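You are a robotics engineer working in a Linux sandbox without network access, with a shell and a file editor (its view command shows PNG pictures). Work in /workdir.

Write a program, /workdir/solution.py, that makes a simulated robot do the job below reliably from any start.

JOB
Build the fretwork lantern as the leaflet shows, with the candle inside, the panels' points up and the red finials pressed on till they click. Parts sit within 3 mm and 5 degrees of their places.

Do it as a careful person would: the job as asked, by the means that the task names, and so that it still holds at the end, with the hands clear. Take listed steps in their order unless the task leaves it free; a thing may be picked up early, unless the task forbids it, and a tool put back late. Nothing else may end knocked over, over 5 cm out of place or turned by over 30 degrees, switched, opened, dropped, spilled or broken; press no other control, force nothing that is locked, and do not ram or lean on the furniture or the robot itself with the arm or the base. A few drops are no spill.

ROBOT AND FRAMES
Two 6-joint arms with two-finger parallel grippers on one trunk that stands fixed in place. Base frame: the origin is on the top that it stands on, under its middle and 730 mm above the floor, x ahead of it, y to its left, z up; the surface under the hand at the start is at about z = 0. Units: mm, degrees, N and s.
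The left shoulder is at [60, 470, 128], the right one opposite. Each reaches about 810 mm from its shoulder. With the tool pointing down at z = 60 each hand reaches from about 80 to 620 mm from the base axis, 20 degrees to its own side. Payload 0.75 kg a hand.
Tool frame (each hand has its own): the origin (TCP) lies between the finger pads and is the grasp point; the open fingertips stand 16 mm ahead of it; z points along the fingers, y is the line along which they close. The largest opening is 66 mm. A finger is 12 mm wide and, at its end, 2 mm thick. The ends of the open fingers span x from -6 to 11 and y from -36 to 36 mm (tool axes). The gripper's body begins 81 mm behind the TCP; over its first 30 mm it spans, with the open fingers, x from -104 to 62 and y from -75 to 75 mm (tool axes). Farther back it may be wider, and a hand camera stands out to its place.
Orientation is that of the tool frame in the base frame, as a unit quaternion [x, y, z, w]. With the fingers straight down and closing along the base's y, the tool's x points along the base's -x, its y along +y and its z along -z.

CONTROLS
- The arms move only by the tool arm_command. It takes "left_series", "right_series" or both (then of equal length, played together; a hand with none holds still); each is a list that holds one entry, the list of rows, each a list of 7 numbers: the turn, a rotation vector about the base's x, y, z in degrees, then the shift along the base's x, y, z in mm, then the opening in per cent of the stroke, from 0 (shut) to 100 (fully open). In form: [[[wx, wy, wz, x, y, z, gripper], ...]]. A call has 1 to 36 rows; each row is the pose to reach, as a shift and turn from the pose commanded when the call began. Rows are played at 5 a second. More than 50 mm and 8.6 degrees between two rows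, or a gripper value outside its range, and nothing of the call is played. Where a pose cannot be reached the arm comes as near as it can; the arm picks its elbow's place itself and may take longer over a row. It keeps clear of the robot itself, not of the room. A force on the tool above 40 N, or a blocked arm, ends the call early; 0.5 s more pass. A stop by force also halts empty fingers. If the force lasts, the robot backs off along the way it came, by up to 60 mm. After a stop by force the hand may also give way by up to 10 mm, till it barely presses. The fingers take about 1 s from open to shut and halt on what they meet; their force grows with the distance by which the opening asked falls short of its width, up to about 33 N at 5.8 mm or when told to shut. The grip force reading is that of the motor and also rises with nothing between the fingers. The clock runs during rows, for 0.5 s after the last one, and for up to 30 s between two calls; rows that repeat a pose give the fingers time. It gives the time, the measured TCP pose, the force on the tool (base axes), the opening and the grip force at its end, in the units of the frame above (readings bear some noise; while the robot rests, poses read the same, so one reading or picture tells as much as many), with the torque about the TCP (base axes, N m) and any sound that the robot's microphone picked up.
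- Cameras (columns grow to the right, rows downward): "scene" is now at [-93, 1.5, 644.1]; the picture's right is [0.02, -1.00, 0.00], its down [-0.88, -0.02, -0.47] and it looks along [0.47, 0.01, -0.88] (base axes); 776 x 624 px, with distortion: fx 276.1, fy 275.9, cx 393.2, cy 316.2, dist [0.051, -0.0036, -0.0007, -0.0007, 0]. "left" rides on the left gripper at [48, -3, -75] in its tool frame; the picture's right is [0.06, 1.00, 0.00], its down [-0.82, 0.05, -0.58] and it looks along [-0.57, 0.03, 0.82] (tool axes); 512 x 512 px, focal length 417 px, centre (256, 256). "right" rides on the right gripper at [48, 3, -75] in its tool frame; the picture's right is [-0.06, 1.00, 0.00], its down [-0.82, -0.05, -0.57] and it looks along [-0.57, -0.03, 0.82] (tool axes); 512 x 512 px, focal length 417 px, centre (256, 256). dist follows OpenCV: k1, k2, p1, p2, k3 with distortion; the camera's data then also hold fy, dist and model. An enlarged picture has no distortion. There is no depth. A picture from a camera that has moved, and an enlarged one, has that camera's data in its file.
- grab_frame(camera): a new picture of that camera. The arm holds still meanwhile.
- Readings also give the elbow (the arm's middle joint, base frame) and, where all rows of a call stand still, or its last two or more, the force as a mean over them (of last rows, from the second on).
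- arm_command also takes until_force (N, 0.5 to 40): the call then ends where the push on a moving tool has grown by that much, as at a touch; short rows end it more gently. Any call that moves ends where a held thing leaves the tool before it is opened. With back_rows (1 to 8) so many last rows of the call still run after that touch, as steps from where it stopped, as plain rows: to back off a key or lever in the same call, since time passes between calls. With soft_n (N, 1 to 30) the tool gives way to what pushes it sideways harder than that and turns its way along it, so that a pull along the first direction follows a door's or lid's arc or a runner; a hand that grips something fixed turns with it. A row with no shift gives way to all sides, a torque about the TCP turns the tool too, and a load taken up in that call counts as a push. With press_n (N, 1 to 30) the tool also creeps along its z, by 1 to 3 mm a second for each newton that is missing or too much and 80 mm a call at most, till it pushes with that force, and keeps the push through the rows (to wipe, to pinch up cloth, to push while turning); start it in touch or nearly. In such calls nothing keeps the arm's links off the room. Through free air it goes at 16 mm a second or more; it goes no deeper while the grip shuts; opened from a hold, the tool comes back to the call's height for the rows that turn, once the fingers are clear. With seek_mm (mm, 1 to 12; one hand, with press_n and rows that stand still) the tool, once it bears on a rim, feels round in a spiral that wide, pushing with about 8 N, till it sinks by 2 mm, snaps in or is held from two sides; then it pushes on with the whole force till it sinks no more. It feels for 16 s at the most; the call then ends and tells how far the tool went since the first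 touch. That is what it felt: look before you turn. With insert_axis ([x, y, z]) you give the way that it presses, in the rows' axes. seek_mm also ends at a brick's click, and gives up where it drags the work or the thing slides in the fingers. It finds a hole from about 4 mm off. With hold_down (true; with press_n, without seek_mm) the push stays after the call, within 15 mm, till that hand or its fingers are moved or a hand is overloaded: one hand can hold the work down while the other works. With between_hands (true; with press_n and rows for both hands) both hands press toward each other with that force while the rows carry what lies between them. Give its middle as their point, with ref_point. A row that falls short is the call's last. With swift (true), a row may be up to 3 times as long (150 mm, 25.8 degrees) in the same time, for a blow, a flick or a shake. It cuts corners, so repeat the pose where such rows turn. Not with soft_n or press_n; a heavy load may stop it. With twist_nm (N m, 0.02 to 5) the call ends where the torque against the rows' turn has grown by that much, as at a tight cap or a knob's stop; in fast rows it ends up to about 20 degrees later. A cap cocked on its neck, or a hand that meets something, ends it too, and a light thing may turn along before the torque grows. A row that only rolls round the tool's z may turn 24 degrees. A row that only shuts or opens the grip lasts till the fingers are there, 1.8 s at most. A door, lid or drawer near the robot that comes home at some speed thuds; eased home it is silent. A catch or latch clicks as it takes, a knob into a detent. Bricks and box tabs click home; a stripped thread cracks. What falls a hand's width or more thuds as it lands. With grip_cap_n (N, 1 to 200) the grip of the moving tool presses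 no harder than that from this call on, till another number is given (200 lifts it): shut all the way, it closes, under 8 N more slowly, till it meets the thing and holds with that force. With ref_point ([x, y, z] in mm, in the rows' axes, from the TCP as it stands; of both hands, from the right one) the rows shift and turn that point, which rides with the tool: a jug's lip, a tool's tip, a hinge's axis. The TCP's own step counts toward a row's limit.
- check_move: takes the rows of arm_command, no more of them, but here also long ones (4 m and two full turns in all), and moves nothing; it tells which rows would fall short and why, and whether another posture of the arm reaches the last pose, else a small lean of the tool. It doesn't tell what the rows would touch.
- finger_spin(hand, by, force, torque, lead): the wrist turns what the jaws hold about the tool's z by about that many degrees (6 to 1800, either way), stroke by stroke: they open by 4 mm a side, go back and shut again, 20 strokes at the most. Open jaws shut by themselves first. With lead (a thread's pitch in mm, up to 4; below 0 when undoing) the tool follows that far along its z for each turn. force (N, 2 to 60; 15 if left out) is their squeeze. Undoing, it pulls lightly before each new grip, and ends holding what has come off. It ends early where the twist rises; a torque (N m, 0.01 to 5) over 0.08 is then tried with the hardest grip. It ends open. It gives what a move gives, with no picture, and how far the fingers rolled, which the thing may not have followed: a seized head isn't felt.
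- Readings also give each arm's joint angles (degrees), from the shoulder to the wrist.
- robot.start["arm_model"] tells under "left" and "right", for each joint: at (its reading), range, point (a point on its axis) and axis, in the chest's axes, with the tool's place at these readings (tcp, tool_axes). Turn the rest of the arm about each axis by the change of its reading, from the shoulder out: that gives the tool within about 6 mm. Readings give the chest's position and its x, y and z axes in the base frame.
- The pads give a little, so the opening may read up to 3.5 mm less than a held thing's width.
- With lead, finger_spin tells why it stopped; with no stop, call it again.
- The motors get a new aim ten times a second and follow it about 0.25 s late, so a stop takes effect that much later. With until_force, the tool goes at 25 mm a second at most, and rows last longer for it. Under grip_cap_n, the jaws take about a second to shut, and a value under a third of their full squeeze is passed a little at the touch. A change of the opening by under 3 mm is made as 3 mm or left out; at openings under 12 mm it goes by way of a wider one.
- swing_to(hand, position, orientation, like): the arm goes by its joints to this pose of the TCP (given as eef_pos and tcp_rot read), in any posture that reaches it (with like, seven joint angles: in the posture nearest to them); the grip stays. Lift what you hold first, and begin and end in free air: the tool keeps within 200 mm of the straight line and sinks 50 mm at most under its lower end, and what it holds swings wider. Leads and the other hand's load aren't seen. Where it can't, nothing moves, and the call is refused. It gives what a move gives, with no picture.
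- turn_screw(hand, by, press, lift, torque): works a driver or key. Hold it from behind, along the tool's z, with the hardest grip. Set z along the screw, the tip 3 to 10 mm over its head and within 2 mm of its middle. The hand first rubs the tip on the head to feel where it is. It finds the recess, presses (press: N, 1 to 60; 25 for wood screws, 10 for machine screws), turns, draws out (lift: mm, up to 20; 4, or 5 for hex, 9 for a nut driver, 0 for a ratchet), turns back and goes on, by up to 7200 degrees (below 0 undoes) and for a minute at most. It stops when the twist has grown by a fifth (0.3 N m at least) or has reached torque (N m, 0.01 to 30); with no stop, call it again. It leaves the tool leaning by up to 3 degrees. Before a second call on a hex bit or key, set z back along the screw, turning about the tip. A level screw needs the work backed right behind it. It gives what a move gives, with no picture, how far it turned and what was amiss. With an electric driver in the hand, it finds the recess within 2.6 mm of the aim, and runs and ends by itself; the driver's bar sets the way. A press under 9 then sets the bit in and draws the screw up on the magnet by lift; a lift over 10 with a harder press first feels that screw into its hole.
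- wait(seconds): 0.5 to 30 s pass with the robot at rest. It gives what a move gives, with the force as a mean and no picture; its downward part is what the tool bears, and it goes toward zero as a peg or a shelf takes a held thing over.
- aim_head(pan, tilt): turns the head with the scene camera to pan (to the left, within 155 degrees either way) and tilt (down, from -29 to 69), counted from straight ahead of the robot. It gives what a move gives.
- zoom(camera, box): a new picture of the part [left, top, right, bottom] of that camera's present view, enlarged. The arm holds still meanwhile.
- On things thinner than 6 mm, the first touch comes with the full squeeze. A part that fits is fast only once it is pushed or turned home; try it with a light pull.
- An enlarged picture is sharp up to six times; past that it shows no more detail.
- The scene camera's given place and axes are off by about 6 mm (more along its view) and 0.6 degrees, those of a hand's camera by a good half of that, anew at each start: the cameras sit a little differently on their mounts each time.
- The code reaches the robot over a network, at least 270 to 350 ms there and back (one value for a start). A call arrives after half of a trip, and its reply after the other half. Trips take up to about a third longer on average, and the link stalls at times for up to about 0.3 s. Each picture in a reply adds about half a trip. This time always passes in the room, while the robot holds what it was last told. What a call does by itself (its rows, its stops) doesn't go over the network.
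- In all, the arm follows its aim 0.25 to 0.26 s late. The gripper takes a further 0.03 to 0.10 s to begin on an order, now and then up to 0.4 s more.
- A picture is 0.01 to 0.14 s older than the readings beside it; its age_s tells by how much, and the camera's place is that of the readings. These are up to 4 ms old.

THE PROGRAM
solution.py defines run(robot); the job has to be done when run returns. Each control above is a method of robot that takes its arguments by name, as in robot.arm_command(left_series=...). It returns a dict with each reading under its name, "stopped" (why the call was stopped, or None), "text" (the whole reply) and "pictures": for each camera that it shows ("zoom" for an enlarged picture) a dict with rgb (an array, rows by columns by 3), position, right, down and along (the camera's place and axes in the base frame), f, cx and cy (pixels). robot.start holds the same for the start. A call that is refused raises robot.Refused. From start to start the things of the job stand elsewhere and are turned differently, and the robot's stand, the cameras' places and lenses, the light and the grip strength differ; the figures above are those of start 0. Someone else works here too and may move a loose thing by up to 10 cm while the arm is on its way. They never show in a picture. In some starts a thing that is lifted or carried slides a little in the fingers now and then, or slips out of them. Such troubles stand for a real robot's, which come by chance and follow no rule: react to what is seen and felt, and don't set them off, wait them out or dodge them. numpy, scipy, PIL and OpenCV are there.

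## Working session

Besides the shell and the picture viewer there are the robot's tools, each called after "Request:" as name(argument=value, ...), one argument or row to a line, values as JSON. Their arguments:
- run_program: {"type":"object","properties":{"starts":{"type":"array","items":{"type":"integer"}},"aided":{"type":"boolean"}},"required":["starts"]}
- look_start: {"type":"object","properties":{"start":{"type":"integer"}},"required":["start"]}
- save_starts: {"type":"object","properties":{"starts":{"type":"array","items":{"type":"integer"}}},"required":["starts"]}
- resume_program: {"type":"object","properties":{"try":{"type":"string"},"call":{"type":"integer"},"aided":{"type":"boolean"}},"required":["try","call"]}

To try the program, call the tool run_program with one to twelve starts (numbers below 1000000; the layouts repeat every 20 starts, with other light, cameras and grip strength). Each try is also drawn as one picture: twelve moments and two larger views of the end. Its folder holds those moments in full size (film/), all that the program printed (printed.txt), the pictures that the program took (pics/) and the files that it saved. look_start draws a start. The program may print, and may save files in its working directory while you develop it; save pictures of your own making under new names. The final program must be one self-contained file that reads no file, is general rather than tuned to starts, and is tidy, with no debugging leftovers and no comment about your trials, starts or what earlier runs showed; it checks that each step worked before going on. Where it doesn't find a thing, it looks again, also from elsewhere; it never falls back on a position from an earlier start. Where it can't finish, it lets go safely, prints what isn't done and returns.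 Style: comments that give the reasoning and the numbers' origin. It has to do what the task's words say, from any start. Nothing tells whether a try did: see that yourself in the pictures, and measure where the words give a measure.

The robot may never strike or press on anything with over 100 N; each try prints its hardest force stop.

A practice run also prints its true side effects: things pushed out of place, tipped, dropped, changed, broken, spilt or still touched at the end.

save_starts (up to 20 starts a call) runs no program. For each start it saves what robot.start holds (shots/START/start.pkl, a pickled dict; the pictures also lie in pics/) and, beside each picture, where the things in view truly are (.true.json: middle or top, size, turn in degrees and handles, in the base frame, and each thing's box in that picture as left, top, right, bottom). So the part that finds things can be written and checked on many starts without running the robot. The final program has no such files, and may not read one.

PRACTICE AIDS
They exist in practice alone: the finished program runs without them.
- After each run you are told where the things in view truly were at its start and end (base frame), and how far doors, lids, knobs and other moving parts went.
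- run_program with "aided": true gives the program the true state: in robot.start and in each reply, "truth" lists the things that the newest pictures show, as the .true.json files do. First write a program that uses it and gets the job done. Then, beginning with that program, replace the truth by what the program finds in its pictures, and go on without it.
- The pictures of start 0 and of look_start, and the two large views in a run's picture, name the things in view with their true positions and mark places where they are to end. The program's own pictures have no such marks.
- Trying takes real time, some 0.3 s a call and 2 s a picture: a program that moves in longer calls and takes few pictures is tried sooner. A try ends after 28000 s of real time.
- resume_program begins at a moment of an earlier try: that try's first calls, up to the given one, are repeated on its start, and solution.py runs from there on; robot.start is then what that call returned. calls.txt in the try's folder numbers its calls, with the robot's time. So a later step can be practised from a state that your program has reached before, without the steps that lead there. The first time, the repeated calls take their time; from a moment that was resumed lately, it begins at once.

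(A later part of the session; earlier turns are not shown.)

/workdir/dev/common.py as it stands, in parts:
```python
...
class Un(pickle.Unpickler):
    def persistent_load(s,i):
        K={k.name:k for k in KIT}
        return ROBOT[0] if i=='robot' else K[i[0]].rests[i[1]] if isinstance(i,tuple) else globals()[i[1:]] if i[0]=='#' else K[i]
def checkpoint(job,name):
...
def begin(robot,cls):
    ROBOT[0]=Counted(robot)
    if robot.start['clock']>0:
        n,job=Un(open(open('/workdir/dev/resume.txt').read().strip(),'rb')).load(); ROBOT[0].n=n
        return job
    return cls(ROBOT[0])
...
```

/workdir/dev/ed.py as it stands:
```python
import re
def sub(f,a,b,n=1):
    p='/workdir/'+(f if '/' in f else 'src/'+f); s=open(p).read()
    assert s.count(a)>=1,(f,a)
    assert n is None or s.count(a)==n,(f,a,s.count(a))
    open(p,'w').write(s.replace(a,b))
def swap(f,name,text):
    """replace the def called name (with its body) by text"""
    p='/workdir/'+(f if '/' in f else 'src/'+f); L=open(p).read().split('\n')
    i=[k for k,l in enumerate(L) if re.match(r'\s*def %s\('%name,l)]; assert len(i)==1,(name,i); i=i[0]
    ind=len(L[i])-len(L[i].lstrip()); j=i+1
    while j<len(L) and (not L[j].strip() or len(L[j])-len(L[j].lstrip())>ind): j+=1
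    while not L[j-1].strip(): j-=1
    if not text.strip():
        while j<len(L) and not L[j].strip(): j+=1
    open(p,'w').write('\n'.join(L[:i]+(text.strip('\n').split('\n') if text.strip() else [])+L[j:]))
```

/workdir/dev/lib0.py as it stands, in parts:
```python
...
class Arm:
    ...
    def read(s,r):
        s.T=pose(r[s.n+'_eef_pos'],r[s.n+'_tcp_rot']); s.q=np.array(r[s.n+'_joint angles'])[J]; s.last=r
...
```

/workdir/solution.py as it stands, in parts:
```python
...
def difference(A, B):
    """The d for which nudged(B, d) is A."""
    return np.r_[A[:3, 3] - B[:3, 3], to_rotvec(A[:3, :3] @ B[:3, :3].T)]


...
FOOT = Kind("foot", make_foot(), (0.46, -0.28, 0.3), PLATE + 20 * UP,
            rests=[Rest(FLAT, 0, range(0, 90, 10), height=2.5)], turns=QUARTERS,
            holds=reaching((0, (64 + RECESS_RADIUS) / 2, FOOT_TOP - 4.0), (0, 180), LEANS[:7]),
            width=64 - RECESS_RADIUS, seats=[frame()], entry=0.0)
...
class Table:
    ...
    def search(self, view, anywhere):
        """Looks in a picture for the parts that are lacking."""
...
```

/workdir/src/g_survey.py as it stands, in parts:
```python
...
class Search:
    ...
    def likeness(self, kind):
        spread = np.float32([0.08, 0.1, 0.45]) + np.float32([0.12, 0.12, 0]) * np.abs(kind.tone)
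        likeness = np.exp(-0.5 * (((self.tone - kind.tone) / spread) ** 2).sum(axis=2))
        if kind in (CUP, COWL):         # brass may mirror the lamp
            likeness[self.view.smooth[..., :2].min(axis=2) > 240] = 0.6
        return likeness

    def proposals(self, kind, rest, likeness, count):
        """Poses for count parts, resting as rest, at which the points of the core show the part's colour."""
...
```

```bash
cd /workdir && cat src/f_calib.py src/g_survey.py; python3 -c "import pylint" ; python3 -c "import pyflakes"; python3 -c "import mypy"
```

```text
# ----------------------------------------------------------------------------
# Calibration. Pictures of the foot from many postures give the errors of each arm's joint
# zeros, camera mount and base; those alone explain the true poses to about 0.2 mm.
# ----------------------------------------------------------------------------
class Calibration:
    # Spread of the errors: joint zeros (degrees), the mount (mm, degrees) and the base (mm).
    ARM_SIGMA = np.array([1.2, 1.2, 1.2, 3.0, 3.0, 3.0, 3.0, 3.0, 3.0, 0.35, 0.35, 0.35, 4.0, 4.0, 0.7])
    # What the model leaves unexplained in one picture (mm, degrees).
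    REST = np.diag([0.18, 0.18, 0.18, 0.06, 0.06, 0.06]) ** 2
    SIGHT = np.diag([0.15, 0.15, 0.3, 0.2, 0.2, 0.08]) ** 2     # and what a fit of the foot typically leaves open

    def __init__(self, arms):
        self.arms = list(arms)
        self.sigma = np.tile(self.ARM_SIGMA, len(self.arms))
        self.state = np.zeros(len(self.sigma))      # the arms' errors, then six for each place of the foot
        self.covariance = np.diag(self.sigma ** 2)
        self.places = []
        self.sights = []

    def new_place(self, guess, shift, turn):
        """The foot lies flat on the table, somewhere near guess."""
        sigma = [shift, shift, 0.3, 0.05, 0.05, turn]
        self.places.append(guess)
        self.sigma, self.state = np.r_[self.sigma, sigma], np.r_[self.state, np.zeros(6)]
        grown = np.diag(self.sigma ** 2)
        grown[:-6, :-6] = self.covariance
        self.covariance = grown

    @property
    def foot(self):
        return nudged(self.places[-1], self.state[-6:])

    def _columns(self, arm, place):
        return np.r_[15 * self.arms.index(arm) + np.arange(15), 15 * len(self.arms) + 6 * place + np.arange(6)]

    def _miss(self, arm, q, seen, place):
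        """How far a sight of the foot (its pose in the camera's frame) is from the foot, and the Jacobian."""
        columns = self._columns(arm, place)

        def miss(x):
            return difference(arm.camera_at(q, x[:15]) @ seen, nudged(self.places[place], x[15:]))

        here = miss(self.state[columns])
        J = np.zeros((6, len(self.state)))
        J[:, columns] = np.array([miss(self.state[columns] + 0.01 * step) - here for step in np.eye(21)]).T / 0.01
        return here, J

    def jacobian(self, arm, q):
        return self._miss(arm, q, inv(arm.camera_at(q)) @ self.foot, len(self.places) - 1)[1]

    def observe(self, arm, view, others):
        """Fits the foot in a picture from the arm's camera and learns from it. Returns whether it was found."""
        J = self.jacobian(arm, view.q)
        spread = J @ self.covariance @ J.T * 1.5 + 16 * self.REST
        guesses = [self.foot]
        if np.trace(spread[:2, :2]) > 60:       # too vague for the edges alone: begin where the foot's colour is
            gain = spread[:, :2] @ np.linalg.inv(spread[:2, :2] + 30 * np.eye(2))
            search = Search(view, [])
            shifts = [difference(T, self.foot)[:2] for T in search.proposals(FOOT, FOOT.rests[0], search.likeness(FOOT))]
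            guesses += [nudged(self.foot, gain @ d) for d in shifts if d @ np.linalg.solve(spread[:2, :2], d) < 20]
            spread = spread - gain @ spread[:2]
        fit = max((fit_pose([view], FOOT.shape, guess, spread, others, tries=2500) for guess in guesses),
                  key=lambda fit: fit.merit)
        fit = fit_pose([view], FOOT.shape, fit.pose, [2, 2, 2, 1, 1, 1], others, tries=300)
        if fit.support < 0.8 or fit.count < 90:
            return False
        self.sights.append((arm, view.q, inv(view.pose) @ fit.pose, len(self.places) - 1,
                            np.linalg.inv(fit.covariance + self.REST)))
        for _ in range(2):
            H = np.diag(self.sigma ** -2.0)
            g = H @ self.state
            for *sight, weight in self.sights:
                miss, J = self._miss(*sight)
                weight = weight / (1 + miss @ weight @ miss / 30)       # a wrong fit mustn't spoil the rest
                H, g = H + J.T @ weight @ J, g + J.T @ weight @ miss
            self.covariance = np.linalg.inv(H)
            self.state = self.state - self.covariance @ g
        for k, each in enumerate(self.arms):
            each.errors = self.state[15 * k:15 * k + 15]
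        return True

    def worth(self, arm, q):
        """What a picture from this posture would tell, in nats."""
        J = self.jacobian(arm, q)
        return 0.5 * np.linalg.slogdet(np.eye(6) + np.linalg.solve(self.REST + self.SIGHT, J @ self.covariance @ J.T))[1]


# ----------------------------------------------------------------------------
# Finding things anywhere on the table: colour proposes, and the fit of the edges decides.
# ----------------------------------------------------------------------------
TABLE_X, TABLE_Y = (-170.0, 620.0), (-500.0, 500.0)     # all that either arm can reach, and a little more


def table_grid(step):
    x, y = np.meshgrid(np.arange(*TABLE_X, step), np.arange(*TABLE_Y, step), indexing="ij")
    return np.stack([x, y, np.zeros_like(x)], axis=-1)


def table_colour(view):
    """The table is the greenest large thing in any picture of it."""
    pixels = view.smooth[::6, ::6].reshape(-1, 3)
    green = pixels[:, 1] / (pixels[:, 0] + pixels[:, 2] + 30)
    return np.median(pixels[green >= np.percentile(green, 70)], axis=0)


def overview(robot):
    """One sharp picture of the whole table, pieced together from enlargements of the head's view."""
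    whole = robot.grab_frame(camera="scene")["pictures"]["scene"]
    plain = View(whole)
    corners = np.array(list(itertools.product(TABLE_X, TABLE_Y, (0, 60))))
    uv = np.clip(plain.project(corners), 0, plain.size)
    low, high = uv.min(axis=0), uv.max(axis=0)
    scale = 1050 / plain.f                              # about 1.5 pixels a millimetre
    size = np.round((high - low) * scale).astype(int)
    centre = (plain.centre + 0.5 - low) * scale
    canvas = np.zeros((size[1], size[0], 3), np.uint8)
    # The boxes are given in the distorted picture, where the table looks up to 6 % larger.
    low, high = (np.clip(plain.centre + (k - plain.centre) * 1.06, 0, plain.size) for k in (low, high))
    cell, tint = (high - low) / (3, 2), None
    for i, j in ((1, 0), (1, 1), (0, 0), (0, 1), (2, 0), (2, 1))[::-1]:
        crop = np.clip([low + cell * (i - 0.04, j - 0.04), low + cell * (i + 1.04, j + 1.04)], 0, plain.size)
        tile = View(robot.zoom(camera="scene", box=crop.ravel().tolist())["pictures"]["zoom"])
        tint = table_colour(tile) if tint is None else tint
        even = np.clip(tile.rgb * (tint / table_colour(tile)), 0, 255).astype(np.uint8)     # each has its own exposure
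        k = 1050 / tile.f
        cv2.warpAffine(even, np.c_[k * np.eye(2), centre - 0.5 - k * tile.centre], tuple(size), canvas,
                       cv2.INTER_CUBIC, cv2.BORDER_TRANSPARENT)
    return View({**whole, "rgb": canvas, "f": 1050.0, "cx": centre[0], "cy": centre[1]})


def sample(image, uv):
    """The image's values at these pixels; zero outside it."""
    u, v = np.round(uv[..., 0]).astype(int), np.round(uv[..., 1]).astype(int)
    inside = (u >= 0) & (u < image.shape[1]) & (v >= 0) & (v < image.shape[0])
    return image[v * inside, u * inside] * inside


class Search:
    """Looks for parts in one picture."""

    def __init__(self, view, solids, floors=()):
        """solids hide what is behind them. floors are flat things, on which parts may have landed."""
        self.view, self.solids = view, []
        red, green, blue = cv2.split(np.log((view.smooth + 8) / (table_colour(view) + 8)).astype(np.float32))
        self.tone = np.dstack([red - green, blue - green, red])
        self.open = np.ones(view.rgb.shape[:2], np.uint8)       # where nothing known is seen
        self.explain([s for s in solids if not any(s[0] is floor for floor, _ in floors)])
        self.solids, self.floors = list(solids), list(floors)
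        self.ground = table = table_grid(4.0).reshape(-1, 3)
        for floor, T in floors:
            middle = apply(T, floor.corners)[:, 2].mean()
            over = table[floor.distance(apply(inv(T), table + middle * UP)) < 0]
            self.ground = np.vstack([self.ground, over + (middle + np.ptp(floor.corners[:, 2]) / 2) * UP])

    def explain(self, solids):
        self.solids += solids
        for solid, T in solids:
            corners = apply(T, solid.corners)
            if (apply(inv(self.view.pose), corners)[:, 2] > 5).all():
                cv2.fillConvexPoly(self.open, cv2.convexHull(np.round(self.view.project(corners)).astype(np.int32)), 0)

    def likeness(self, kind):
        spread = np.float32([0.08, 0.1, 0.45]) + np.float32([0.12, 0.12, 0]) * np.abs(kind.tone)
        likeness = np.exp(-0.5 * (((self.tone - kind.tone) / spread) ** 2).sum(axis=2))
        if kind in (CUP, COWL):         # brass may mirror the lamp
            likeness[self.view.smooth[..., :2].min(axis=2) > 240] = 0.6
        return likeness

    def proposals(self, kind, rest, likeness, count):
        """Poses for count parts, resting as rest, at which the points of the core show the part's colour."""
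        core = apply(rest.pose, kind.core)
        middle = core.mean(axis=0) * (1, 1, 0)
        grid = self.ground[self.ground[:, 2] == 0] if rest.rack else self.ground
        near = cv2.dilate((likeness > 0.4).astype(np.uint8), np.ones((7, 7)))
        grid = grid[np.mean([sample(near, self.view.project(grid + p - middle)) for p in core], axis=0) > 0.15]
        if not len(grid):
            return
        marks = np.array([sample(likeness, self.view.project(grid[:, None] + (core - middle) @ rot_z(yaw).T)).mean(1)
                          for yaw in rest.yaws])
        for _ in range((count + 1) * (2 + len(rest.yaws))):
            k, i = np.unravel_index(marks.argmax(), marks.shape)
            if marks[k, i] < 0.3:
                return
            yield frame(grid[i], rot_z(rest.yaws[k])) @ shifted(rest.pose, -middle)
            marks[k, lengths(grid - grid[i]) < 18] = 0

    def refine(self, kind, rest, guess):
        rack = [(rest.rack, guess)] if rest.rack else []
        return fit_pose([self.view], kind.shape, guess, rest.sigma, self.solids + rack, tries=500)

    def is_free(self, kind, T):
        core = apply(T, kind.core)
        return all((solid.distance(apply(inv(P), core)) < 0).mean() < 0.15 for solid, P in self.solids)

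    def leans(self, kind, T):
        """Whether there is anything for the part to lean on."""
        cloud = apply(T, kind.cloud)
        return any(solid.distance(apply(inv(P), cloud)).min() < 6 for solid, P in self.solids + self.floors)

    def along_rack(self, racked, count):
        """Up to count more panels in the slots, about 52 mm apart, beside those at the poses racked.
        A panel that the camera sees edge-on shows too little colour to be proposed."""
        rest, found = PANEL.rests[0], []
        while len(found) < count:
            known = racked + [pose for pose, _ in found]
            slots = [upright(T) @ frame([0, step, rest.pose[2, 3] - T[2, 3]]) for T in known for step in (-52, 52)]
            fits = [self.refine(PANEL, rest, T) for T in slots if all(apart(T, other) > 25 for other in known)]
            fit = max(fits, key=lambda fit: fit.merit, default=None)
            if fit is None or fit.support < 0.75:
                break
            found.append((fit.pose, rest))
            self.explain(PANEL.shape.placed(fit.pose))
        return found

    def find(self, kind, count, rests, racked=()):
        """The pose and the rest of up to count parts of this kind. Each one found hides what is behind it."""
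        likeness, found = self.likeness(kind), []
        for least in (0.85, 0.7):
            if kind is PANEL:
                found += self.along_rack([*racked, *(pose for pose, rest in found if rest.rack)], count - len(found))
            if len(found) == count:
                break
            unexplained = np.where(self.open, likeness, np.float32(0.25))
            fits = [(self.refine(kind, rest, guess), rest)
                    for rest in rests for guess in self.proposals(kind, rest, unexplained, count)]
            # A leaning pose is so free that it always fits a little better.
            fits = [(fit, rest) for fit, rest in fits if rest in kind.rests or self.leans(kind, fit.pose)]
            fits.sort(key=lambda pair: -pair[0].merit * (1.0 if pair[1] in kind.rests else 0.85))
            for fit, rest in fits:
                uv = self.view.project(apply(fit.pose, kind.core))
                shown = sample(self.open, uv) > 0
                if (len(found) < count and fit.support > least and shown.mean() > 0.35
                        and sample(likeness, uv[shown]).mean() > 0.3 and self.is_free(kind, fit.pose)):
                    found.append((fit.pose, rest))
                    self.explain(kind.shape.placed(fit.pose))
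        return found


def find_leaflet(view):
    """The leaflet is the one large white thing on the table: a card 430 wide that leans back from its lower edge."""
    white = ((view.smooth / table_colour(view)).min(axis=2) > 1.22).astype(np.uint8)
    white = cv2.morphologyEx(white, cv2.MORPH_OPEN, np.ones((4, 4)))
    _, labels, stats, middles = cv2.connectedComponentsWithStats(cv2.morphologyEx(white, cv2.MORPH_CLOSE, np.ones((25, 25))))
    on_table = np.abs(view.on_level(middles[1:], 0.0)[:, 1]) < TABLE_Y[1]
    if not on_table.any() or stats[1:, cv2.CC_STAT_AREA][on_table].max() < 8000:
        return []
    chosen = 1 + np.argmax(stats[1:, cv2.CC_STAT_AREA] * on_table)
    hull = view.on_level(cv2.convexHull(cv2.findNonZero((labels == chosen).astype(np.uint8)))[:, 0], 0.0)
    hull = cv2.approxPolyDP(hull[:, None, :2].astype(np.float32), 6.0, True)[:, 0]
    a, b = min(((a, b) for a, b in zip(hull, np.roll(hull, 1, axis=0)) if norm(a - b) > 0.4 * lengths(hull - a).max()),
               key=lambda side: norm(side[0] + side[1]))
    along = unit(a - b) * np.sign(a[1] - b[1])
    T = frame([*a, 0], rot_z(np.degrees(np.arctan2(-along[0], along[1]))))
    reach = (hull[hull[:, 0] < max(a[0], b[0]) + 40] - a) @ along
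    return [(Solid([(x, y, z) for x, z in ((-8, 0), (110, 285), (280, 0)) for y in (reach.min() - 8, reach.max() + 8)]), T)]Traceback (most recent call last):
  File "<string>", line 1, in <module>
    import pylint
ModuleNotFoundError: No module named 'pylint'
Traceback (most recent call last):
  File "<string>", line 1, in <module>
    import pyflakes
ModuleNotFoundError: No module named 'pyflakes'
Traceback (most recent call last):
  File "<string>", line 1, in <module>
    import mypy
ModuleNotFoundError: No module named 'mypy'
```

```bash
cd /workdir && cat > dev/lint.py <<'EOF'
"""static checks of solution.py: call signatures, undefined names, unused defs/locals, unknown attributes, long lines"""
import ast,sys,builtins,collections,symtable,re
import numpy as np, cv2, itertools
text=open('/workdir/solution.py').read(); tree=ast.parse(text)
defs=collections.defaultdict(list)
for n in ast.walk(tree):
    if isinstance(n,ast.ClassDef):
        for m in n.body:
            if isinstance(m,ast.FunctionDef):
                deco=[getattr(d,'id','') for d in m.decorator_list]; m.skip=0 if 'staticmethod' in deco else 1
                if m.name=='__init__': defs[n.name].append(m)
for n in ast.walk(tree):
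    if isinstance(n,ast.FunctionDef): defs[n.name].append(n)
def accepts(d,c):
    a=d.args; names=[x.arg for x in a.args][getattr(d,'skip',0):]; need=names[:len(names)-len(a.defaults)]
    if any(isinstance(x,ast.Starred) for x in c.args) or any(k.arg is None for k in c.keywords): return True
    if len(c.args)>len(names) and not a.vararg: return False
    given=set(names[:len(c.args)])
    for k in c.keywords:
        if k.arg in given or (k.arg not in names+[x.arg for x in a.kwonlyargs] and not a.kwarg): return False
        given.add(k.arg)
    return set(need)<=given
for c in ast.walk(tree):
    if isinstance(c,ast.Call):
        name=getattr(c.func,'id',None) or getattr(c.func,'attr',None)
        if isinstance(c.func,ast.Attribute) and ast.unparse(c.func.value).split('.')[0] in('np','cv2','itertools','pickle','os'): continue
        if name in defs and name!='__init__' and not any(accepts(d,c) for d in defs[name]): print('signature',c.lineno,ast.unparse(c)[:90])
top=symtable.symtable(text,'s','exec'); glob={s.get_name() for s in top.get_symbols() if s.is_assigned() or s.is_imported() or s.is_namespace()}
def walk(t):
    for s in t.get_symbols():
        if s.is_global() and s.is_referenced() and s.get_name() not in glob and not hasattr(builtins,s.get_name()): print('undefined',t.get_name(),s.get_name())
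    for c in t.get_children(): walk(c)
walk(top)
loads=collections.Counter(); stores=set()
for n in ast.walk(tree):
    if isinstance(n,ast.Name): (loads.update([n.id]) if isinstance(n.ctx,ast.Load) else stores.add(n.id))
    if isinstance(n,ast.Attribute): (loads.update([n.attr]) if isinstance(n.ctx,ast.Load) else stores.add(n.attr))
known=set(dir(np.ndarray)+dir(list)+dir(dict)+dir(str)+dir(set)+dir(np.random.Generator))|stores|set(defs)|{'aim_head','grab_frame','zoom','arm_command','start','Refused','check_move','swing_to','wait','__name__'}
for n in ast.walk(tree):
    if isinstance(n,ast.Attribute) and n.attr not in known and ast.unparse(n.value).split('.')[0] not in('np','cv2','itertools','pickle','os','time','Rotation'): print('attribute?',n.lineno,ast.unparse(n)[:80])
if '-a' in sys.argv:
    print('unused:',sorted(k for k in set(defs)|stores if not loads[k] and not k.startswith('_') and k!='run'))
    for f in ast.walk(tree):
        if isinstance(f,ast.FunctionDef):
            used={n.id for n in ast.walk(f) if isinstance(n,ast.Name) and isinstance(n.ctx,ast.Load)}
            idle=({n.id for n in ast.walk(f) if isinstance(n,ast.Name)}|{a.arg for a in f.args.args})-used-{'_','self'}
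            if idle: print('idle in',f.name,idle)
    print('long:',[i+1 for i,l in enumerate(text.split('\n')) if len(l)>120])
EOF
python3 dev/lint.py
python3 - <<'EOF'
import sys; sys.path.insert(0,'/workdir/dev')
from ed import *
import os; os.chdir('/workdir')
s=open('src/f_calib.py').read()
a="""            shifts = [difference(T, self.foot)[:2] for T in search.proposals(FOOT, FOOT.rests[0], search.likeness(FOOT))]
"""
b="""            proposals = search.proposals(FOOT, FOOT.rests[0], search.likeness(FOOT), 1)
            shifts = [difference(T, self.foot)[:2] for T in proposals]
"""
assert a in s
open('src/f_calib.py','w').write(s.replace(a,b))
EOF
grep -n "proposals" /tmp/src_ctx6/g_survey.py; grep -n "for _ in range" /tmp/src_ctx6/g_survey.py
python3 dev/build.py; python3 dev/lint.py -a; python3 dev/build.py dev/common.py dev/t_run.py
```

```text
signature 970 search.proposals(FOOT, FOOT.rests[0], search.likeness(FOOT))
attribute? 127 hull.equations
attribute? 128 hull.simplices
attribute? 2180 s.__dict__
attribute? 2137 self.__dict__
attribute? 127 hull.equations
attribute? 2208 open('/workdir/dev/resume.txt').read
74:    def proposals(self, kind, rest, likeness):
125:                    for rest in rests for guess in self.proposals(kind, rest, unexplained)]
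85:        for _ in range(kind.count * (2 + len(rest.yaws))):
2153 lines
attribute? 127 hull.equations
attribute? 128 hull.simplices
attribute? 127 hull.equations
unused: []
long: [456, 469, 996, 1154, 1166, 1261, 1301, 1399, 1446, 1465, 1510, 1577, 1609, 1750, 1765, 1788, 1805, 1823, 1836, 1862, 1904, 2044]
2251 lines
```

Request:
run_program(
  starts=[6,39],
)

```text
start 6: the program ran to its end; ended at 1345 s after 607 calls; force stops 0; side effects: none; picture: runs/036_start6/film.png
truly, at the start (base frame, mm): lantern foot middle [190.0, 42.0, 11.0], turned -89.0 degrees; grooved post middle [173.0, 336.0, 75.0], turned 0.0 degrees; fretwork panel middle [303.0, 322.0, 56.0], turned 0.0 degrees; grooved post middle [173.0, 282.0, 75.0], turned 90.0 degrees; fretwork panel middle [303.0, 268.0, 56.0], turned 0.0 degrees; grooved post middle [173.0, 228.0, 75.0], turned -90.0 degrees; fretwork panel middle [303.0, 218.0, 56.0], turned 0.0 degrees; grooved post middle [173.0, 174.0, 75.0], turned 0.0 degrees; fretwork panel middle [303.0, 168.0, 56.0], turned 0.0 degrees; brass candle cup middle [66.0, -161.0, 7.0], turned -152.0 degrees; votive candle middle [149.0, -76.0, 20.0], turned 18.0 degrees; lantern roof middle [348.0, -155.0, 17.0], turned -90.0 degrees; brass cowl middle [316.0, 21.0, 20.0], turned 95.0 degrees; wooden finial middle [222.0, -220.0, 12.0], turned 128.0 degrees; wooden finial middle [165.0, -340.0, 12.0], turned -39.0 degrees; wooden finial middle [252.0, -292.0, 12.0], turned 70.0 degrees
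truly, at the end (base frame, mm): lantern foot middle [231.0, 37.0, 11.0], turned -105.0 degrees; grooved post middle [174.0, 4.0, 77.0], turned 165.0 degrees; fretwork panel middle [275.0, 25.0, 74.0], turned -105.0 degrees; grooved post middle [198.0, 93.0, 77.0], turned 75.0 degrees; fretwork panel middle [243.0, 81.0, 74.0], turned -15.0 degrees; grooved post middle [263.0, -20.0, 77.0], turned -105.0 degrees; fretwork panel middle [186.0, 49.0, 74.0], turned -105.0 degrees; grooved post middle [287.0, 69.0, 77.0], turned -15.0 degrees; fretwork panel middle [219.0, -8.0, 74.0], turned 165.0 degrees; brass candle cup middle [231.0, 38.0, 24.0], turned -166.0 degrees; votive candle middle [231.0, 38.0, 40.0], turned 17.0 degrees; lantern roof middle [231.0, 36.0, 132.0], turned -15.0 degrees; brass cowl middle [231.0, 37.0, 150.0], turned 142.0 degrees; wooden finial middle [263.0, -20.0, 149.0], turned 100.0 degrees; wooden finial middle [174.0, 4.0, 149.0], turned -88.0 degrees; wooden finial middle [198.0, 93.0, 149.0], turned 39.0 degrees
Trouble: the right arm was stopped: stopped in row 19 (right hand): the held thing left the tool; the commanded pose is now the measured one.
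The lantern is built.

start 39: the program crashed; ended at 148 s after 51 calls; force stops 0; side effects: none; picture: runs/036_start39/film.png
truly, at the start (base frame, mm): lantern foot middle [52.0, 224.0, 11.0], turned -52.0 degrees; grooved post middle [223.0, 286.0, 75.0], turned 0.0 degrees; fretwork panel middle [353.0, 272.0, 56.0], turned 0.0 degrees; grooved post middle [223.0, 232.0, 75.0], turned 90.0 degrees; fretwork panel middle [353.0, 218.0, 56.0], turned 0.0 degrees; grooved post middle [223.0, 178.0, 75.0], turned -90.0 degrees; fretwork panel middle [353.0, 168.0, 56.0], turned 0.0 degrees; grooved post middle [223.0, 124.0, 75.0], turned 0.0 degrees; fretwork panel middle [353.0, 118.0, 56.0], turned 0.0 degrees; brass candle cup middle [146.0, -179.0, 7.0], turned -38.0 degrees; votive candle middle [368.0, 27.0, 20.0], turned 7.0 degrees; lantern roof middle [405.0, -176.0, 16.0], turned -89.0 degrees; brass cowl middle [255.0, -340.0, 20.0], turned 111.0 degrees; wooden finial middle [233.0, -101.0, 12.0], turned 58.0 degrees; wooden finial middle [381.0, -77.0, 12.0], turned 130.0 degrees; wooden finial middle [288.0, 43.0, 12.0], turned 124.0 degrees
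truly, at the end (base frame, mm): lantern foot middle [52.0, 224.0, 11.0], turned -52.0 degrees; grooved post middle [223.0, 286.0, 75.0], turned 0.0 degrees; fretwork panel middle [353.0, 272.0, 56.0], turned 0.0 degrees; grooved post middle [223.0, 232.0, 75.0], turned 90.0 degrees; fretwork panel middle [353.0, 218.0, 56.0], turned 0.0 degrees; grooved post middle [223.0, 178.0, 75.0], turned -90.0 degrees; fretwork panel middle [353.0, 168.0, 56.0], turned 0.0 degrees; grooved post middle [223.0, 124.0, 75.0], turned 0.0 degrees; fretwork panel middle [353.0, 118.0, 56.0], turned 0.0 degrees; brass candle cup middle [146.0, -179.0, 7.0], turned -38.0 degrees; votive candle middle [368.0, 27.0, 20.0], turned 7.0 degrees; lantern roof middle [405.0, -176.0, 16.0], turned -89.0 degrees; brass cowl middle [255.0, -340.0, 20.0], turned 111.0 degrees; wooden finial middle [233.0, -101.0, 12.0], turned 58.0 degrees; wooden finial middle [381.0, -77.0, 12.0], turned 130.0 degrees; wooden finial middle [288.0, 43.0, 12.0], turned 124.0 degrees
Not yet built in: cup (1), candle (1), post (4), panel (4), roof (1), finial (4), cowl (1)
Traceback (most recent call last):
  File "solution.py", line 2248, in run
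    try: job.build()
         ~~~~~~~~~^^
  File "solution.py", line 2140, in build
    if not self.insist(step):
           ~~~~~~~~~~~^^^^^^
  File "solution.py", line 2112, in insist
    checkpoint(self, step.__name__ + str(len(self.built())))  # dev
    ~~~~~~~~~~^^^^^^^^^^^^^^^^^^^^^^^^^^^^^^^^^^^^^^^^^^^^^^
  File "solution.py", line 2204, in checkpoint
    with open('cp_%s.pkl'%name,'wb') as f: Pk(f).dump((ROBOT[0].n,job))
                                           ~~~~~~~~~~^^^^^^^^^^^^^^^^^^
  File "solution.py", line 2197, in persistent_id
    if isinstance(o,Rest): return [(k.name,i) for k in KIT for i,r in enumerate(k.rests) if r is o][0]
                                  ~~~~~~~~~~~~~~~~~~~~~~~~~~~~~~~~~~~~~~~~~~~~~~~~~~~~~~~~~~~~~~~~~^^^
IndexError: list index out of range
```

```bash
cd /workdir && sed -i 's/for i,r in enumerate(k.rests) if r is o/for i,r in enumerate(k.rests+k.leanings) if r is o/; s/K\[i\[0\]\].rests\[i\[1\]\]/(K[i[0]].rests+K[i[0]].leanings)[i[1]]/' dev/common.py && dev/lg 036 39 0 99 all; grep -n "TROUBLE" runs/036_start6/log.txt
```

```text
13 13 found post 0 [219.1, 277.9, 19.6, -0.1, -0.2, -0.1]
13 13 found post 0 [219.5, 117.2, 19.9, -0.3, -0.2, 0.0]
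13 13 found post 0 [219.8, 171.1, 19.7, 0.2, -0.4, -89.8]
13 13 found post 0 [219.7, 224.8, 19.7, -0.3, -0.4, 90.4]
13 13 found panel 0 [345.3, 211.0, 3.4, -2.0, 2.4, -179.6]
13 13 found panel 0 [345.5, 161.7, 3.5, -1.9, 2.6, -179.7]
13 13 found panel 0 [344.9, 259.8, 3.3, -2.2, -5.7, -179.3]
13 13 found panel 0 [345.7, 112.3, 4.0, -1.8, 2.8, -179.8]
13 13 found foot 0 [49.9, 217.5, -3.2, -0.6, 0.4, 38.3]
13 13 found roof 0 [401.5, -181.2, 10.5, 7.1, 0.3, 1.0]
13 13 found cowl 0 [252.8, -346.8, -0.4, -0.3, 0.4, 0.0]
13 13 found cup 0 [143.5, -185.5, -0.3, -0.2, 0.2, -0.0]
13 13 found candle 0 [364.0, 20.4, -0.6, -0.3, -0.1, -0.0]
13 13 found finial 0 [376.2, -83.6, -0.3, -0.3, -1.0, -0.0]
13 13 found finial 0 [283.4, 36.3, -0.3, -0.1, -0.6, -0.0]
13 13 found finial 0 [333.9, -281.3, -0.4, -0.8, -0.8, 0.0]
13 13 found finial 0 [229.3, -107.5, -0.2, -0.7, 0.1, -0.0]
32 82 calibrated [47.2, 220.1, -0.5, 0.0, 0.1, 37.9] [2.91 -2.23 -3.65 -0.47 0.17 0.47] [8, 0] [-0.52 0.06 0.58 3.17 -0.32 -0.73 0.54 -1. 2.8 -0.21 0.1 0.02 0.67 -0.67 2.94] [0. 0. 0. 0. 0. 0. 0. 0. 0
32 82 checkpoint find_foot0
39 82 found post 0 [218.6, 280.4, 19.9, 0.1, -0.0, -0.5]
39 82 found post 0 [217.2, 118.4, 20.0, 0.1, -0.1, -0.6]
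39 82 found post 0 [218.1, 226.4, 20.0, 0.0, -0.1, 90.0]
39 82 found post 0 [218.2, 172.7, 19.9, 0.4, -0.1, -90.5]
39 82 found panel 0 [345.9, 212.3, 4.2, 2.1, 0.7, -0.3]
39 82 found panel 0 [347.8, 263.0, 3.0, -2.7, 0.5, -0.3]
39 82 found panel 0 [345.6, 162.6, 4.0, 2.2, 0.7, -0.4]
39 82 found panel 0 [345.5, 112.8, 4.1, 2.3, 0.6, -0.4]
39 82 found roof 0 [395.6, -182.1, 11.5, 7.5, 0.1, 0.5]
39 82 found cowl 0 [245.1, -346.1, -0.5, 0.2, 0.2, 0.0]
39 82 found cup 0 [137.5, -184.3, -0.3, -0.0, 0.1, -0.0]
39 82 found candle 0 [361.3, 20.0, -0.3, -0.0, -0.1, -0.0]
39 82 found finial 0 [372.5, -84.4, -0.3, -0.3, -1.0, -0.0]
39 82 found finial 0 [280.5, 36.7, -0.2, -0.0, -0.5, -0.0]
39 82 found finial 0 [327.1, -281.7, -0.4, -0.7, -0.8, 0.0]
50 132 found finial 7 [400.5, -90.4, 17.0, 35.2, -173.4, -19.7]
50 132 site [265.0, 0.0, 0.0, 0.0, 0.0, 45.0] 20.4 foot [47.2, 220.1, -0.5, 0.0, 0.1, 37.9]
51 147 END cpu 36.608343306
43:60 172 TROUBLE the right arm was stopped: stopped in row 19 (right hand): the held thing left the tool; the commanded pose is now the measured one
```

```bash
cd /workdir && cat src/c_parts.py | sed -n 1,208p
```

```text
# ----------------------------------------------------------------------------
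# The kit's parts, measured in close-up pictures. Each part's origin is the middle of the
# face that it stands on; a post's is the middle of its shoulder, above the tenon.
# ----------------------------------------------------------------------------
PITCH = 46.0            # from the lantern's axis to a post's, along each side
FOOT_TOP = 22.0
RECESS_RADIUS, RECESS_DEPTH = 23.45, 4.8
TENON, POST_BODY, PIN = 16.0, 105.0, 21.0
PANEL_HALF, PANEL_HEIGHT = 40.5, 104.0
ROOF_THICK, ROOF_HOLE = 10.0, 26.4
FINIAL_HEIGHT = 24.0
CORNERS = square(PITCH)


def make_foot():
    s = Shape()
    s.outline(square(63.55), FOOT_TOP - 0.45, step=6, weight=0.5)
    s.outline(square(63.7), 0.45, step=8, weight=0.3)
    for corner in CORNERS:
        s.outline(square(6.05, corner)[::-1], FOOT_TOP, step=2, kind=Shape.RIM)
    s.circle(RECESS_RADIUS, FOOT_TOP, step=4, weight=0.7)
    s.add_solid(box((-63.5, 63.5), (-63.5, 63.5), (0.5, FOOT_TOP - 0.5)))
    return s


def make_post():
    """The grooves, 5 mm wide and deep, are in the faces towards -x and -y."""
    s = Shape()
    h, w, floor = 9.88, 2.5, -5.0       # the rounded corners show 0.1 mm inside the 20 mm square
    section = [(h, h), (-h, h), (-h, w), (floor, w), (floor, -w), (-h, -w), (-h, -h),
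               (-w, -h), (-w, floor), (w, floor), (w, -h), (h, -h)]
    for z in (0.2, POST_BODY - 0.2):
        s.outline(section, z, step=1.5)
    for x, y in section:
        if max(abs(x), abs(y)) == h:
            s.line((x, y, 0), (x, y, POST_BODY), step=5)
    s.outline(square(6), -TENON, step=2)
    for x, y in square(6):
        s.line((x, y, -TENON), (x, y, 0))
    s.lathe([(3.5, POST_BODY - 1), (3.5, POST_BODY + PIN - 2), (2.0, POST_BODY + PIN)], creases=[2], step=1.5)
    for x, y in (((floor, h), (floor, h)), ((-h, h), (w, h)), ((w, h), (-h, h)), ((-h, -w), (-h, -w))):
        s.add_solid(box(x, y, (0.2, POST_BODY - 0.2)))
    s.add_solid(box((-6, 6), (-6, 6), (-TENON, 0.2)))
    return s


def make_panel():
    s = Shape()
    rim = [(PANEL_HALF * i, 2 * j) for i, j in square(1)]
    for z in (0, PANEL_HEIGHT):
        for a, b in zip(rim, rim[1:] + rim[:1]):        # seen from above, only the short edges tell where it ends
            s.line((*a, z), (*b, z), step=3 if a[1] == b[1] else 0.5)
    for x, y in rim:
        s.line((x, y, 0), (x, y, PANEL_HEIGHT), step=4)
    s.add_solid(box((-PANEL_HALF, PANEL_HALF), (-2, 2), (0, PANEL_HEIGHT)))
    return s


def make_roof():
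    s = Shape()
    s.outline(square(61.65), ROOF_THICK - 0.45, step=6, weight=0.5)
    s.outline(square(61.65), 0.45, step=8, weight=0.3)
    for corner in CORNERS:
        s.circle(4.05, ROOF_THICK, corner, step=1.5, kind=Shape.RIM)
    s.circle(ROOF_HOLE, ROOF_THICK, step=4)
    s.add_solid(box((-61.6, 61.6), (-61.6, 61.6), (0.5, ROOF_THICK - 0.5)))
    return s


def make_cup():
    s = Shape()
    s.lathe([(22.0, 0), (22.85, 1), (22.85, 14)], creases=[0, 2])
    s.circle(20.8, 14, step=2)
    return s


def make_candle():
    s = Shape()
    s.lathe([(17.4, 0), (18.85, 2), (18.85, 34.2), (16.5, 38)], creases=[0, 3])
    return s


def make_finial():
    s = Shape()
    s.lathe([(8.7, 0), (8.7, 3), (10.5, 4.7), (11, 6.8), (11, 16.3), (9.6, 20.8), (5.3, FINIAL_HEIGHT)],
            creases=[0], step=1.0)
    return s


def make_cowl():
    s = Shape()
    s.lathe([(24.7, 0), (25.8, 2), (25.8, 7)], creases=[0], step=3)
    s.lathe([(30.95, 7), (30.95, 9), (24.3, 15.7), (16.9, 19.3), (7.5, 22)], creases=[1], step=3)
    s.lathe([(7.5, 20), (7.5, 36), (4, 39)], creases=[1, 2], step=1.5)
    return s


class Rest:
    """A way for a part to stand or lie: its pose, the yaws worth trying, how far off its height and its tilt may be,
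    and the piece of rack round it, if any."""

    def __init__(self, R, z, yaws, height=0.8, tilt=1.0, rack=None):
        self.pose, self.yaws, self.rack = frame([0, 0, z], R), list(yaws), rack
        turn = 0.5 * (self.yaws[1] - self.yaws[0]) if len(self.yaws) > 1 else 0.1
        self.sigma = [4.0, 4.0, height, tilt, tilt, turn]


class Kind:
    """What is known of one sort of part.

    tone is its colour against the table's: the logarithms of red to green, of blue to green, and of red.
    core are points spread through its body. rests begin with the one that the kit is laid out in.
    turns are the turns about its axis that leave it the same.
    holds are the ways to take it, and it is width wide between the fingers; waist is the height at which
    it can be pinched from any side.
    seats are its places in the foot's frame. Its tips come to them first, entry before it is home,
    and the fingers let go of it proud above them.
    """

    def __init__(self, name, shape, tone, core, rests, turns, holds, width, seats, entry,
                 tips=((0, 0, 0),), proud=0.0, waist=None):
        self.name, self.shape, self.tone, self.core = name, shape, np.float32(tone), np.array(core)
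        self.rests, self.turns, self.holds, self.width, self.waist = rests, list(turns), holds, width, waist
        self.seats, self.entry, self.tips, self.proud = seats, entry, np.array(tips, float), proud
        self.count, self.round = len(seats), len(self.turns) > 4
        self.opening = width + 14.0         # the fingers pass 7 mm from it on either side
        self.cloud = np.vstack([solid.surface(7.0) for solid, _ in shape.solids])
        self.radius = lengths(self.cloud[:, :2]).max()
        self.standing = next((rest for rest in rests if np.allclose(rest.pose, frame())), None)
        # A part that has fallen may also lean on something.
        if self.round:
            self.leanings = [Rest(T[:3, :3], T[2, 3] + 2, range(0, 360, 45), 4.0, 12.0)
                             for T in map(self.tipped, range(30, 180, 30))]
        else:
            self.leanings = [Rest(rest.pose[:3, :3], rest.pose[2, 3] + 8, rest.yaws, 8.0, 8.0)
                             for rest in rests if not rest.rack]

    def tipped(self, tilt):
        """The part's pose on the table, tipped over by so many degrees."""
        return frame(-(self.cloud @ rot_y(tilt)[2]).min() * UP, rot_y(tilt))

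    def rights_itself(self, tilt):
        """Whether the part falls back on its base when it is let go of at this tilt, with 3 mm to spare."""
        points, middle = self.cloud @ rot_y(tilt).T, rot_y(tilt) @ self.core.mean(axis=0)
        return tilt == 0 or points[points[:, 2].argmin(), 0] > middle[0] + 3


FLAT, ON_SIDE, ON_HEAD = np.eye(3), rot_y(90), rot_y(180)
QUARTERS, TWELFTHS, ALL_ROUND = range(0, 360, 90), range(0, 360, 30), range(0, 360, 15)
LEANS = (0, 10, -10, 20, -20, 30, -30, 38, -38, 45, -45, 51, 56)    # beyond these the hand meets the table
EAVES = FOOT_TOP + POST_BODY
PLATE = np.vstack([ring(34, 0, n=8), [(*c, 0) for c in square(55) + [(56, 0), (0, 56), (-56, 0), (0, -56)]]])


def four(*place):
    return [frame(R=rot_z(a)) @ frame(place) for a in QUARTERS]


def reaching(point, bearings=(0,), leans=LEANS, price=0.0):
    """Holds in which the fingertips reach to a point of the part, with the hand's camera at these bearings.
    They reach as far down as they can, since a part may slide in the fingers."""
    return [(point, bearing, lean, price + (lean / 22) ** 2) for lean in leans for bearing in bearings]


# The foot and the roof are wider than the fingers open, so they are pinched between their edge and their hole.
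FOOT = Kind("foot", make_foot(), (0.46, -0.28, 0.3), PLATE + 20 * UP,
            rests=[Rest(FLAT, 0, range(0, 90, 10), height=2.5)], turns=QUARTERS,
            holds=reaching((0, (64 + RECESS_RADIUS) / 2, FOOT_TOP - 4.0), (0, 180), LEANS[:7]),
            width=64 - RECESS_RADIUS, seats=[frame()], entry=0.0)
CUP = Kind("cup", make_cup(), (0.42, -0.76, 0.1), np.vstack([ring(17, 7, n=8), ring(7, 4, n=4)]),
           rests=[Rest(FLAT, 0, [0]), Rest(ON_SIDE, 23, TWELFTHS), Rest(ON_HEAD, 14, [0])], turns=ALL_ROUND,
           holds=reaching((0, 0, 4.0)), width=46.0, waist=7.0,
           seats=[frame([0, 0, FOOT_TOP - RECESS_DEPTH])], entry=RECESS_DEPTH, proud=1.5)
CANDLE = Kind("candle", make_candle(), (0.58, -0.6, 0.6), np.vstack([ring(13, z, n=6) for z in (6, 32)]),
              rests=[Rest(FLAT, 0, [0]), Rest(ON_SIDE, 19, TWELFTHS), Rest(ON_HEAD, 39, [0], 2.0, 4.0)],
              turns=ALL_ROUND, holds=reaching((0, 0, 15.0)), width=38.0, waist=19.0,
              seats=[frame([0, 0, FOOT_TOP - RECESS_DEPTH + 3])], entry=11.0)
POST = Kind("post", make_post(), (0.23, -0.17, 0.38),
            [(x, y, z) for z in (5, 35, 70, 100) for x, y in square(6.5)] + [(0, 0, 115)],
            rests=[Rest(FLAT, 20, TWELFTHS, rack=box((-27, 27), (-27, 27), (-20, -0.5)))]
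            + [Rest(ON_SIDE @ rot_z(a), 10, range(0, 360, 15)) for a in QUARTERS]
            + [Rest(FLAT, TENON, TWELFTHS)],
            turns=[0], holds=reaching((0, 0, 76.0), QUARTERS), width=20.0, waist=70.0,
            seats=four(PITCH, PITCH, FOOT_TOP), entry=TENON, tips=[(0, 0, -TENON)])
# A panel stands in its rack with the point of its fretwork up. Its holds are those that fit between two posts.
PANEL = Kind("panel", make_panel(), (0.4, -0.29, -0.4), [(x, 0, z) for x in (-35, 0, 35) for z in (25, 50, 75, 99)],
             rests=[Rest(FLAT, 4, range(0, 180, 12), 1.5, 2.0, rack=box((-51, 51), (-28, 28), (-4, 16))),
                    Rest(rot_x(90), 2, range(0, 360, 12))], turns=(0, 180),
             holds=reaching((-15, 0, 72.0), leans=(0, -10, -20)) + reaching((-15, 0, 60.0), leans=[-10], price=0.1)
             + reaching((-15, 0, 82.0), leans=(-20, -30, -38), price=0.5) + reaching((-4, 0, 72.0), leans=[10], price=0.5),
             width=4.0, seats=four(0, PITCH, FOOT_TOP), entry=POST_BODY, tips=[(-PANEL_HALF, 0, 0), (PANEL_HALF, 0, 0)])
ROOF = Kind("roof", make_roof(), (0.46, -0.28, 0.3), PLATE + 8 * UP,
            rests=[Rest(FLAT, 12, range(0, 90, 10), 3.0, 2.0, rack=box((-50, 50), (-50, 50), (-12, -7))),
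                   Rest(FLAT, 0, range(0, 90, 10), 4.0, 4.0)], turns=QUARTERS,
            holds=[hold for z, price in ((-3.0, 0), (1.5, 2))
                   for hold in reaching((0, (62 + ROOF_HOLE) / 2, z), (0, 180), LEANS[:7], price)],
            width=62 - ROOF_HOLE, seats=[frame([0, 0, EAVES])], entry=PIN, tips=[(*c, 0) for c in CORNERS])
FINIAL = Kind("finial", make_finial(), (1.2, 0.17, 0.35), np.vstack([ring(6, z, n=4) for z in (6, 17)]),
              rests=[Rest(FLAT, 0, [0]), Rest(ON_SIDE, 11, TWELFTHS), Rest(ON_HEAD, 24, [0])], turns=ALL_ROUND,
              holds=reaching((0, 0, 2.5)), width=22.0, waist=11.0,
              seats=four(PITCH, PITCH, EAVES + ROOF_THICK), entry=PIN - ROOF_THICK, proud=1.8)
COWL = Kind("cowl", make_cowl(), (0.35, -0.62, 0.1), np.vstack([ring(24, 10, n=8), ring(13, 17, n=4), [(0, 0, 30)]]),
            rests=[Rest(FLAT, 0, [0]), Rest(rot_y(131), 29.5, TWELFTHS, 1.5, 3.0)],       # upset, it lies on knob and rim
            turns=ALL_ROUND, holds=reaching((0, 0, 22.0)), width=15.0, waist=32.0,
            seats=[frame([0, 0, EAVES + ROOF_THICK - 7])], entry=7.0)
KIT = (FOOT, CUP, CANDLE, POST, PANEL, ROOF, FINIAL, COWL)      # in the leaflet's order
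```

```bash
cd /workdir && cat dev/cp.py dev/load.py dev/crop.py; ls runs/036_start39
```

```text
exec(open('/workdir/dev/load.py').read())
def brief(T): return np.r_[T[:3,3],yaw_of(T)].round().astype(int).tolist()
def log(*a): print(*a)
class Un(pickle.Unpickler):
    def persistent_load(s,i):
        K={k.name:k for k in KIT}
        return None if i=='robot' else K[i[0]].rests[i[1]] if isinstance(i,tuple) else globals()[i[1:]] if i[0]=='#' else K[i]
    def find_class(s,m,n):
        return globals()[n] if n in globals() and isinstance(globals()[n],type) and m not in('numpy','builtins') and not m.startswith('numpy') else super().find_class(m,n)
def cp(path): return Un(open(path,'rb')).load()[1]
def pic(R,n):
    a=cv2.imread(R+'fit/%04d.jpg'%n); s=lambda im:cv2.resize(im,(32,32),interpolation=cv2.INTER_AREA).astype(float)
    fs=sorted(glob.glob(R+'pics/*.png')); fs=[f for f in fs if n-20<int(f.split('/')[-1].split('_')[0])<n*1.4+20]
    return min(fs,key=lambda f:np.abs(s(cv2.imread(f))-s(a)).mean())
import glob,os,pickle,time,sys
for _f in sorted(glob.glob('/workdir/src/*.py')):
    exec(compile(open(_f).read(),_f,'exec'))
np.set_printoptions(precision=2,suppress=True,linewidth=200)
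def draw(view,items,scale=2,others=()):
    im=cv2.resize(view.rgb,None,fx=scale,fy=scale,interpolation=cv2.INTER_CUBIC)
    for k,(shape,T) in enumerate(items):
        oth=list(others)+[s for j,(sh,P) in enumerate(items) if j!=k for s in sh.placed(P)]
        m=Matches(view,shape,T,oth,np.eye(6)*1e-3)
        if not m.count: continue
        hit=((np.abs(m.offset)<2*np.hypot(.55,.1*m.scale)[:,None])&(m.strength>.25)).any(axis=1)
        for u,h in zip(m.uv,hit):
            cv2.circle(im,tuple(int(v) for v in np.round(((u+.5)*scale-.5)*16)),int(16*max(1,scale*.6)),(0,255,255) if h else (255,0,255),-1,cv2.LINE_AA,4)
    return im
def save(name,ims,cols=3):
    if not isinstance(ims,list): ims=[ims]
    h=max(i.shape[0] for i in ims); w=max(i.shape[1] for i in ims); cols=min(cols,len(ims))
    W=np.zeros((h*((len(ims)+cols-1)//cols),w*cols,3),np.uint8)
    for k,i in enumerate(ims): W[k//cols*h:k//cols*h+i.shape[0],k%cols*w:k%cols*w+i.shape[1]]=i
    cv2.imwrite(name,W[...,::-1])
def resid(view,shape,T,others=()):
    """mean residual (mm, outward +) by tag"""
    m=Matches(view,shape,T,others,np.eye(6)*.15)
    out={}
    k=np.argmax(m.strength*np.exp(-.5*(m.offset/m.scale[:,None]/.8)**2),axis=1)
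    o=m.offset[np.arange(m.count),k]/m.scale; s=m.strength[np.arange(m.count),k]
    for t in np.unique(m.rows[:,8]):
        sel=(m.rows[:,8]==t)&(s>.3)&(np.abs(o)<1.5)
        if sel.sum()>2: out[int(t)]=round(float(np.median(o[sel])),2)
    return out
import json
def picture(path):
    d=json.load(open(path[:-4]+'.json')); d['rgb']=cv2.imread(path)[...,::-1].copy(); return d
class Rb:
    def __init__(s,start): s.start=pickle.load(open(f'/workdir/shots/{start}/start.pkl','rb'))
def handview(arm,path):
    v=View(picture(path)); v.q=arm.backward(v.pose@inv(arm.mount)); v.pose=arm.camera_at(v.q); v.tool=arm.tool_at(v.q); return v
def measure(views,make,p0,T,sig=(6,6,6,2,2,4),others=(),cam=(.3,.3,.3,.1,.1,.1),psig=1.0,its=6,win=1.0,verbose=True):
    """fit the parameters of make(**p) and one pose; each view may be a little off"""
    p=dict(p0); keys=list(p)
    T=fit_pose(views,make(**p),T,list(sig),others,tries=3000).pose
    D=np.zeros((len(views),6)); n=len(keys); N=n+6+6*len(views)
    for it in range(its):
        sh=make(**p); shs=[make(**{**p,k:p[k]+1e-3}) for k in keys]
        H=np.zeros((N,N)); g=np.zeros(N); rs=[]
        for i,v in enumerate(views):
            P=nudged(T,D[i]); m=Matches(v,sh,P,others,np.eye(6)*.3)
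            if not m.count: continue
            eye=apply(inv(P),v.eye); rows=sh.seen_from(eye)
            idx=np.argmin(((m.rows[:,None,:6]-rows[None,:,:6])**2).sum(2),axis=1)
            Jp=np.zeros((m.count,n))
            for k,s2 in enumerate(shs):
                r2=s2.seen_from(eye)
                if len(r2)==len(rows): Jp[:,k]=((v.project(apply(P,r2[idx,:3]))-m.uv)*m.normal).sum(1)/1e-3
            wd=np.hypot(.6,m.scale*max(.15,win*.6**it))
            a=m.strength*np.exp(-.5*(m.offset/wd[:,None])**2); k=a.argmax(1); o=m.offset[np.arange(m.count),k]; w=(a.max(1)/(a.max(1)+.2))/wd**2/3
            J=np.zeros((m.count,N)); J[:,:n]=Jp; J[:,n:n+6]=m.jacobian; J[:,n+6+6*i:n+12+6*i]=m.jacobian
            H+=J.T@(J*w[:,None]); g+=J.T@(w*o); rs.append(np.mean(a.max(1)>.15))
        pr=np.r_[np.full(n,psig**-2),np.full(6,1e-2),np.tile(np.array(cam)**-2.,len(views))]
        x0=np.r_[[p[k]-p0[k] for k in keys],np.zeros(6),D.ravel()]
        C=np.linalg.inv(H+np.diag(pr)); x=C@(g-pr*x0)
        for k,key in enumerate(keys): p[key]+=x[k]
        T=nudged(T,x[n:n+6]); D+=x[n+6:].reshape(-1,6)
    if verbose:
        print(' '.join(f'{k}={p[k]:.2f}({np.sqrt(C[i,i]):.2f})' for i,k in enumerate(keys))); print('  pose',T[:3,3],round(yaw_of(T),2),round(tilt_of(T),2),'support',np.round(rs,2))
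    return p,T,[nudged(T,d) for d in D]
def truths(s):
    d=json.load(open(f'/workdir/shots/{s%20}/pics/000_scene.true.json')); return d if isinstance(d,list) else d['things']
def true_pose(t):
    return frame([t['centre'][0],t['centre'][1],t['foot_top_z'][0]+(TENON if 'post' in t['name'] else 0)],rot_z(t['yaw']))
def sceneview(s):
    p=dict(Rb(s).start['pictures']['scene'])
    K=np.array([[p['f'],0,p['cx']-.5],[0,p['fy'],p['cy']-.5],[0,0,1]]); K2=K.copy(); K2[1,1]=p['f']
    p['rgb']=cv2.undistort(p['rgb'],K,np.array(p['dist'],float),None,K2); return View(p)
def ov(path):
    d=pickle.load(open(path,'rb')); d['rgb']=cv2.imdecode(d['rgb'],1); return View(d)
exec(open('/workdir/dev/load.py').read())
out=[]
a=sys.argv[1:]
for f,x,y in zip(a[0::3],a[1::3],a[2::3]):
    d=pickle.load(open(f,'rb')); d['rgb']=cv2.imdecode(d['rgb'],1); v=View(d)
    c=v.project(np.array([float(x),float(y),15.])).astype(int)
    im=v.rgb; r=110
    im=cv2.copyMakeBorder(im,r,r,r,r,0)[c[1]:c[1]+2*r,c[0]:c[0]+2*r]
    out.append(cv2.resize(im,(500,500),interpolation=cv2.INTER_CUBIC))
cv2.imwrite('/tmp/crop.png',np.hstack(out)[...,::-1])
calls.txt
cp_find_foot0.pkl
cp_find_kit0.pkl
film
film.png
fit
fits.txt
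log.txt
ov13.pkl
ov39.pkl
pics
plays.txt
printed.txt
solution.py
```

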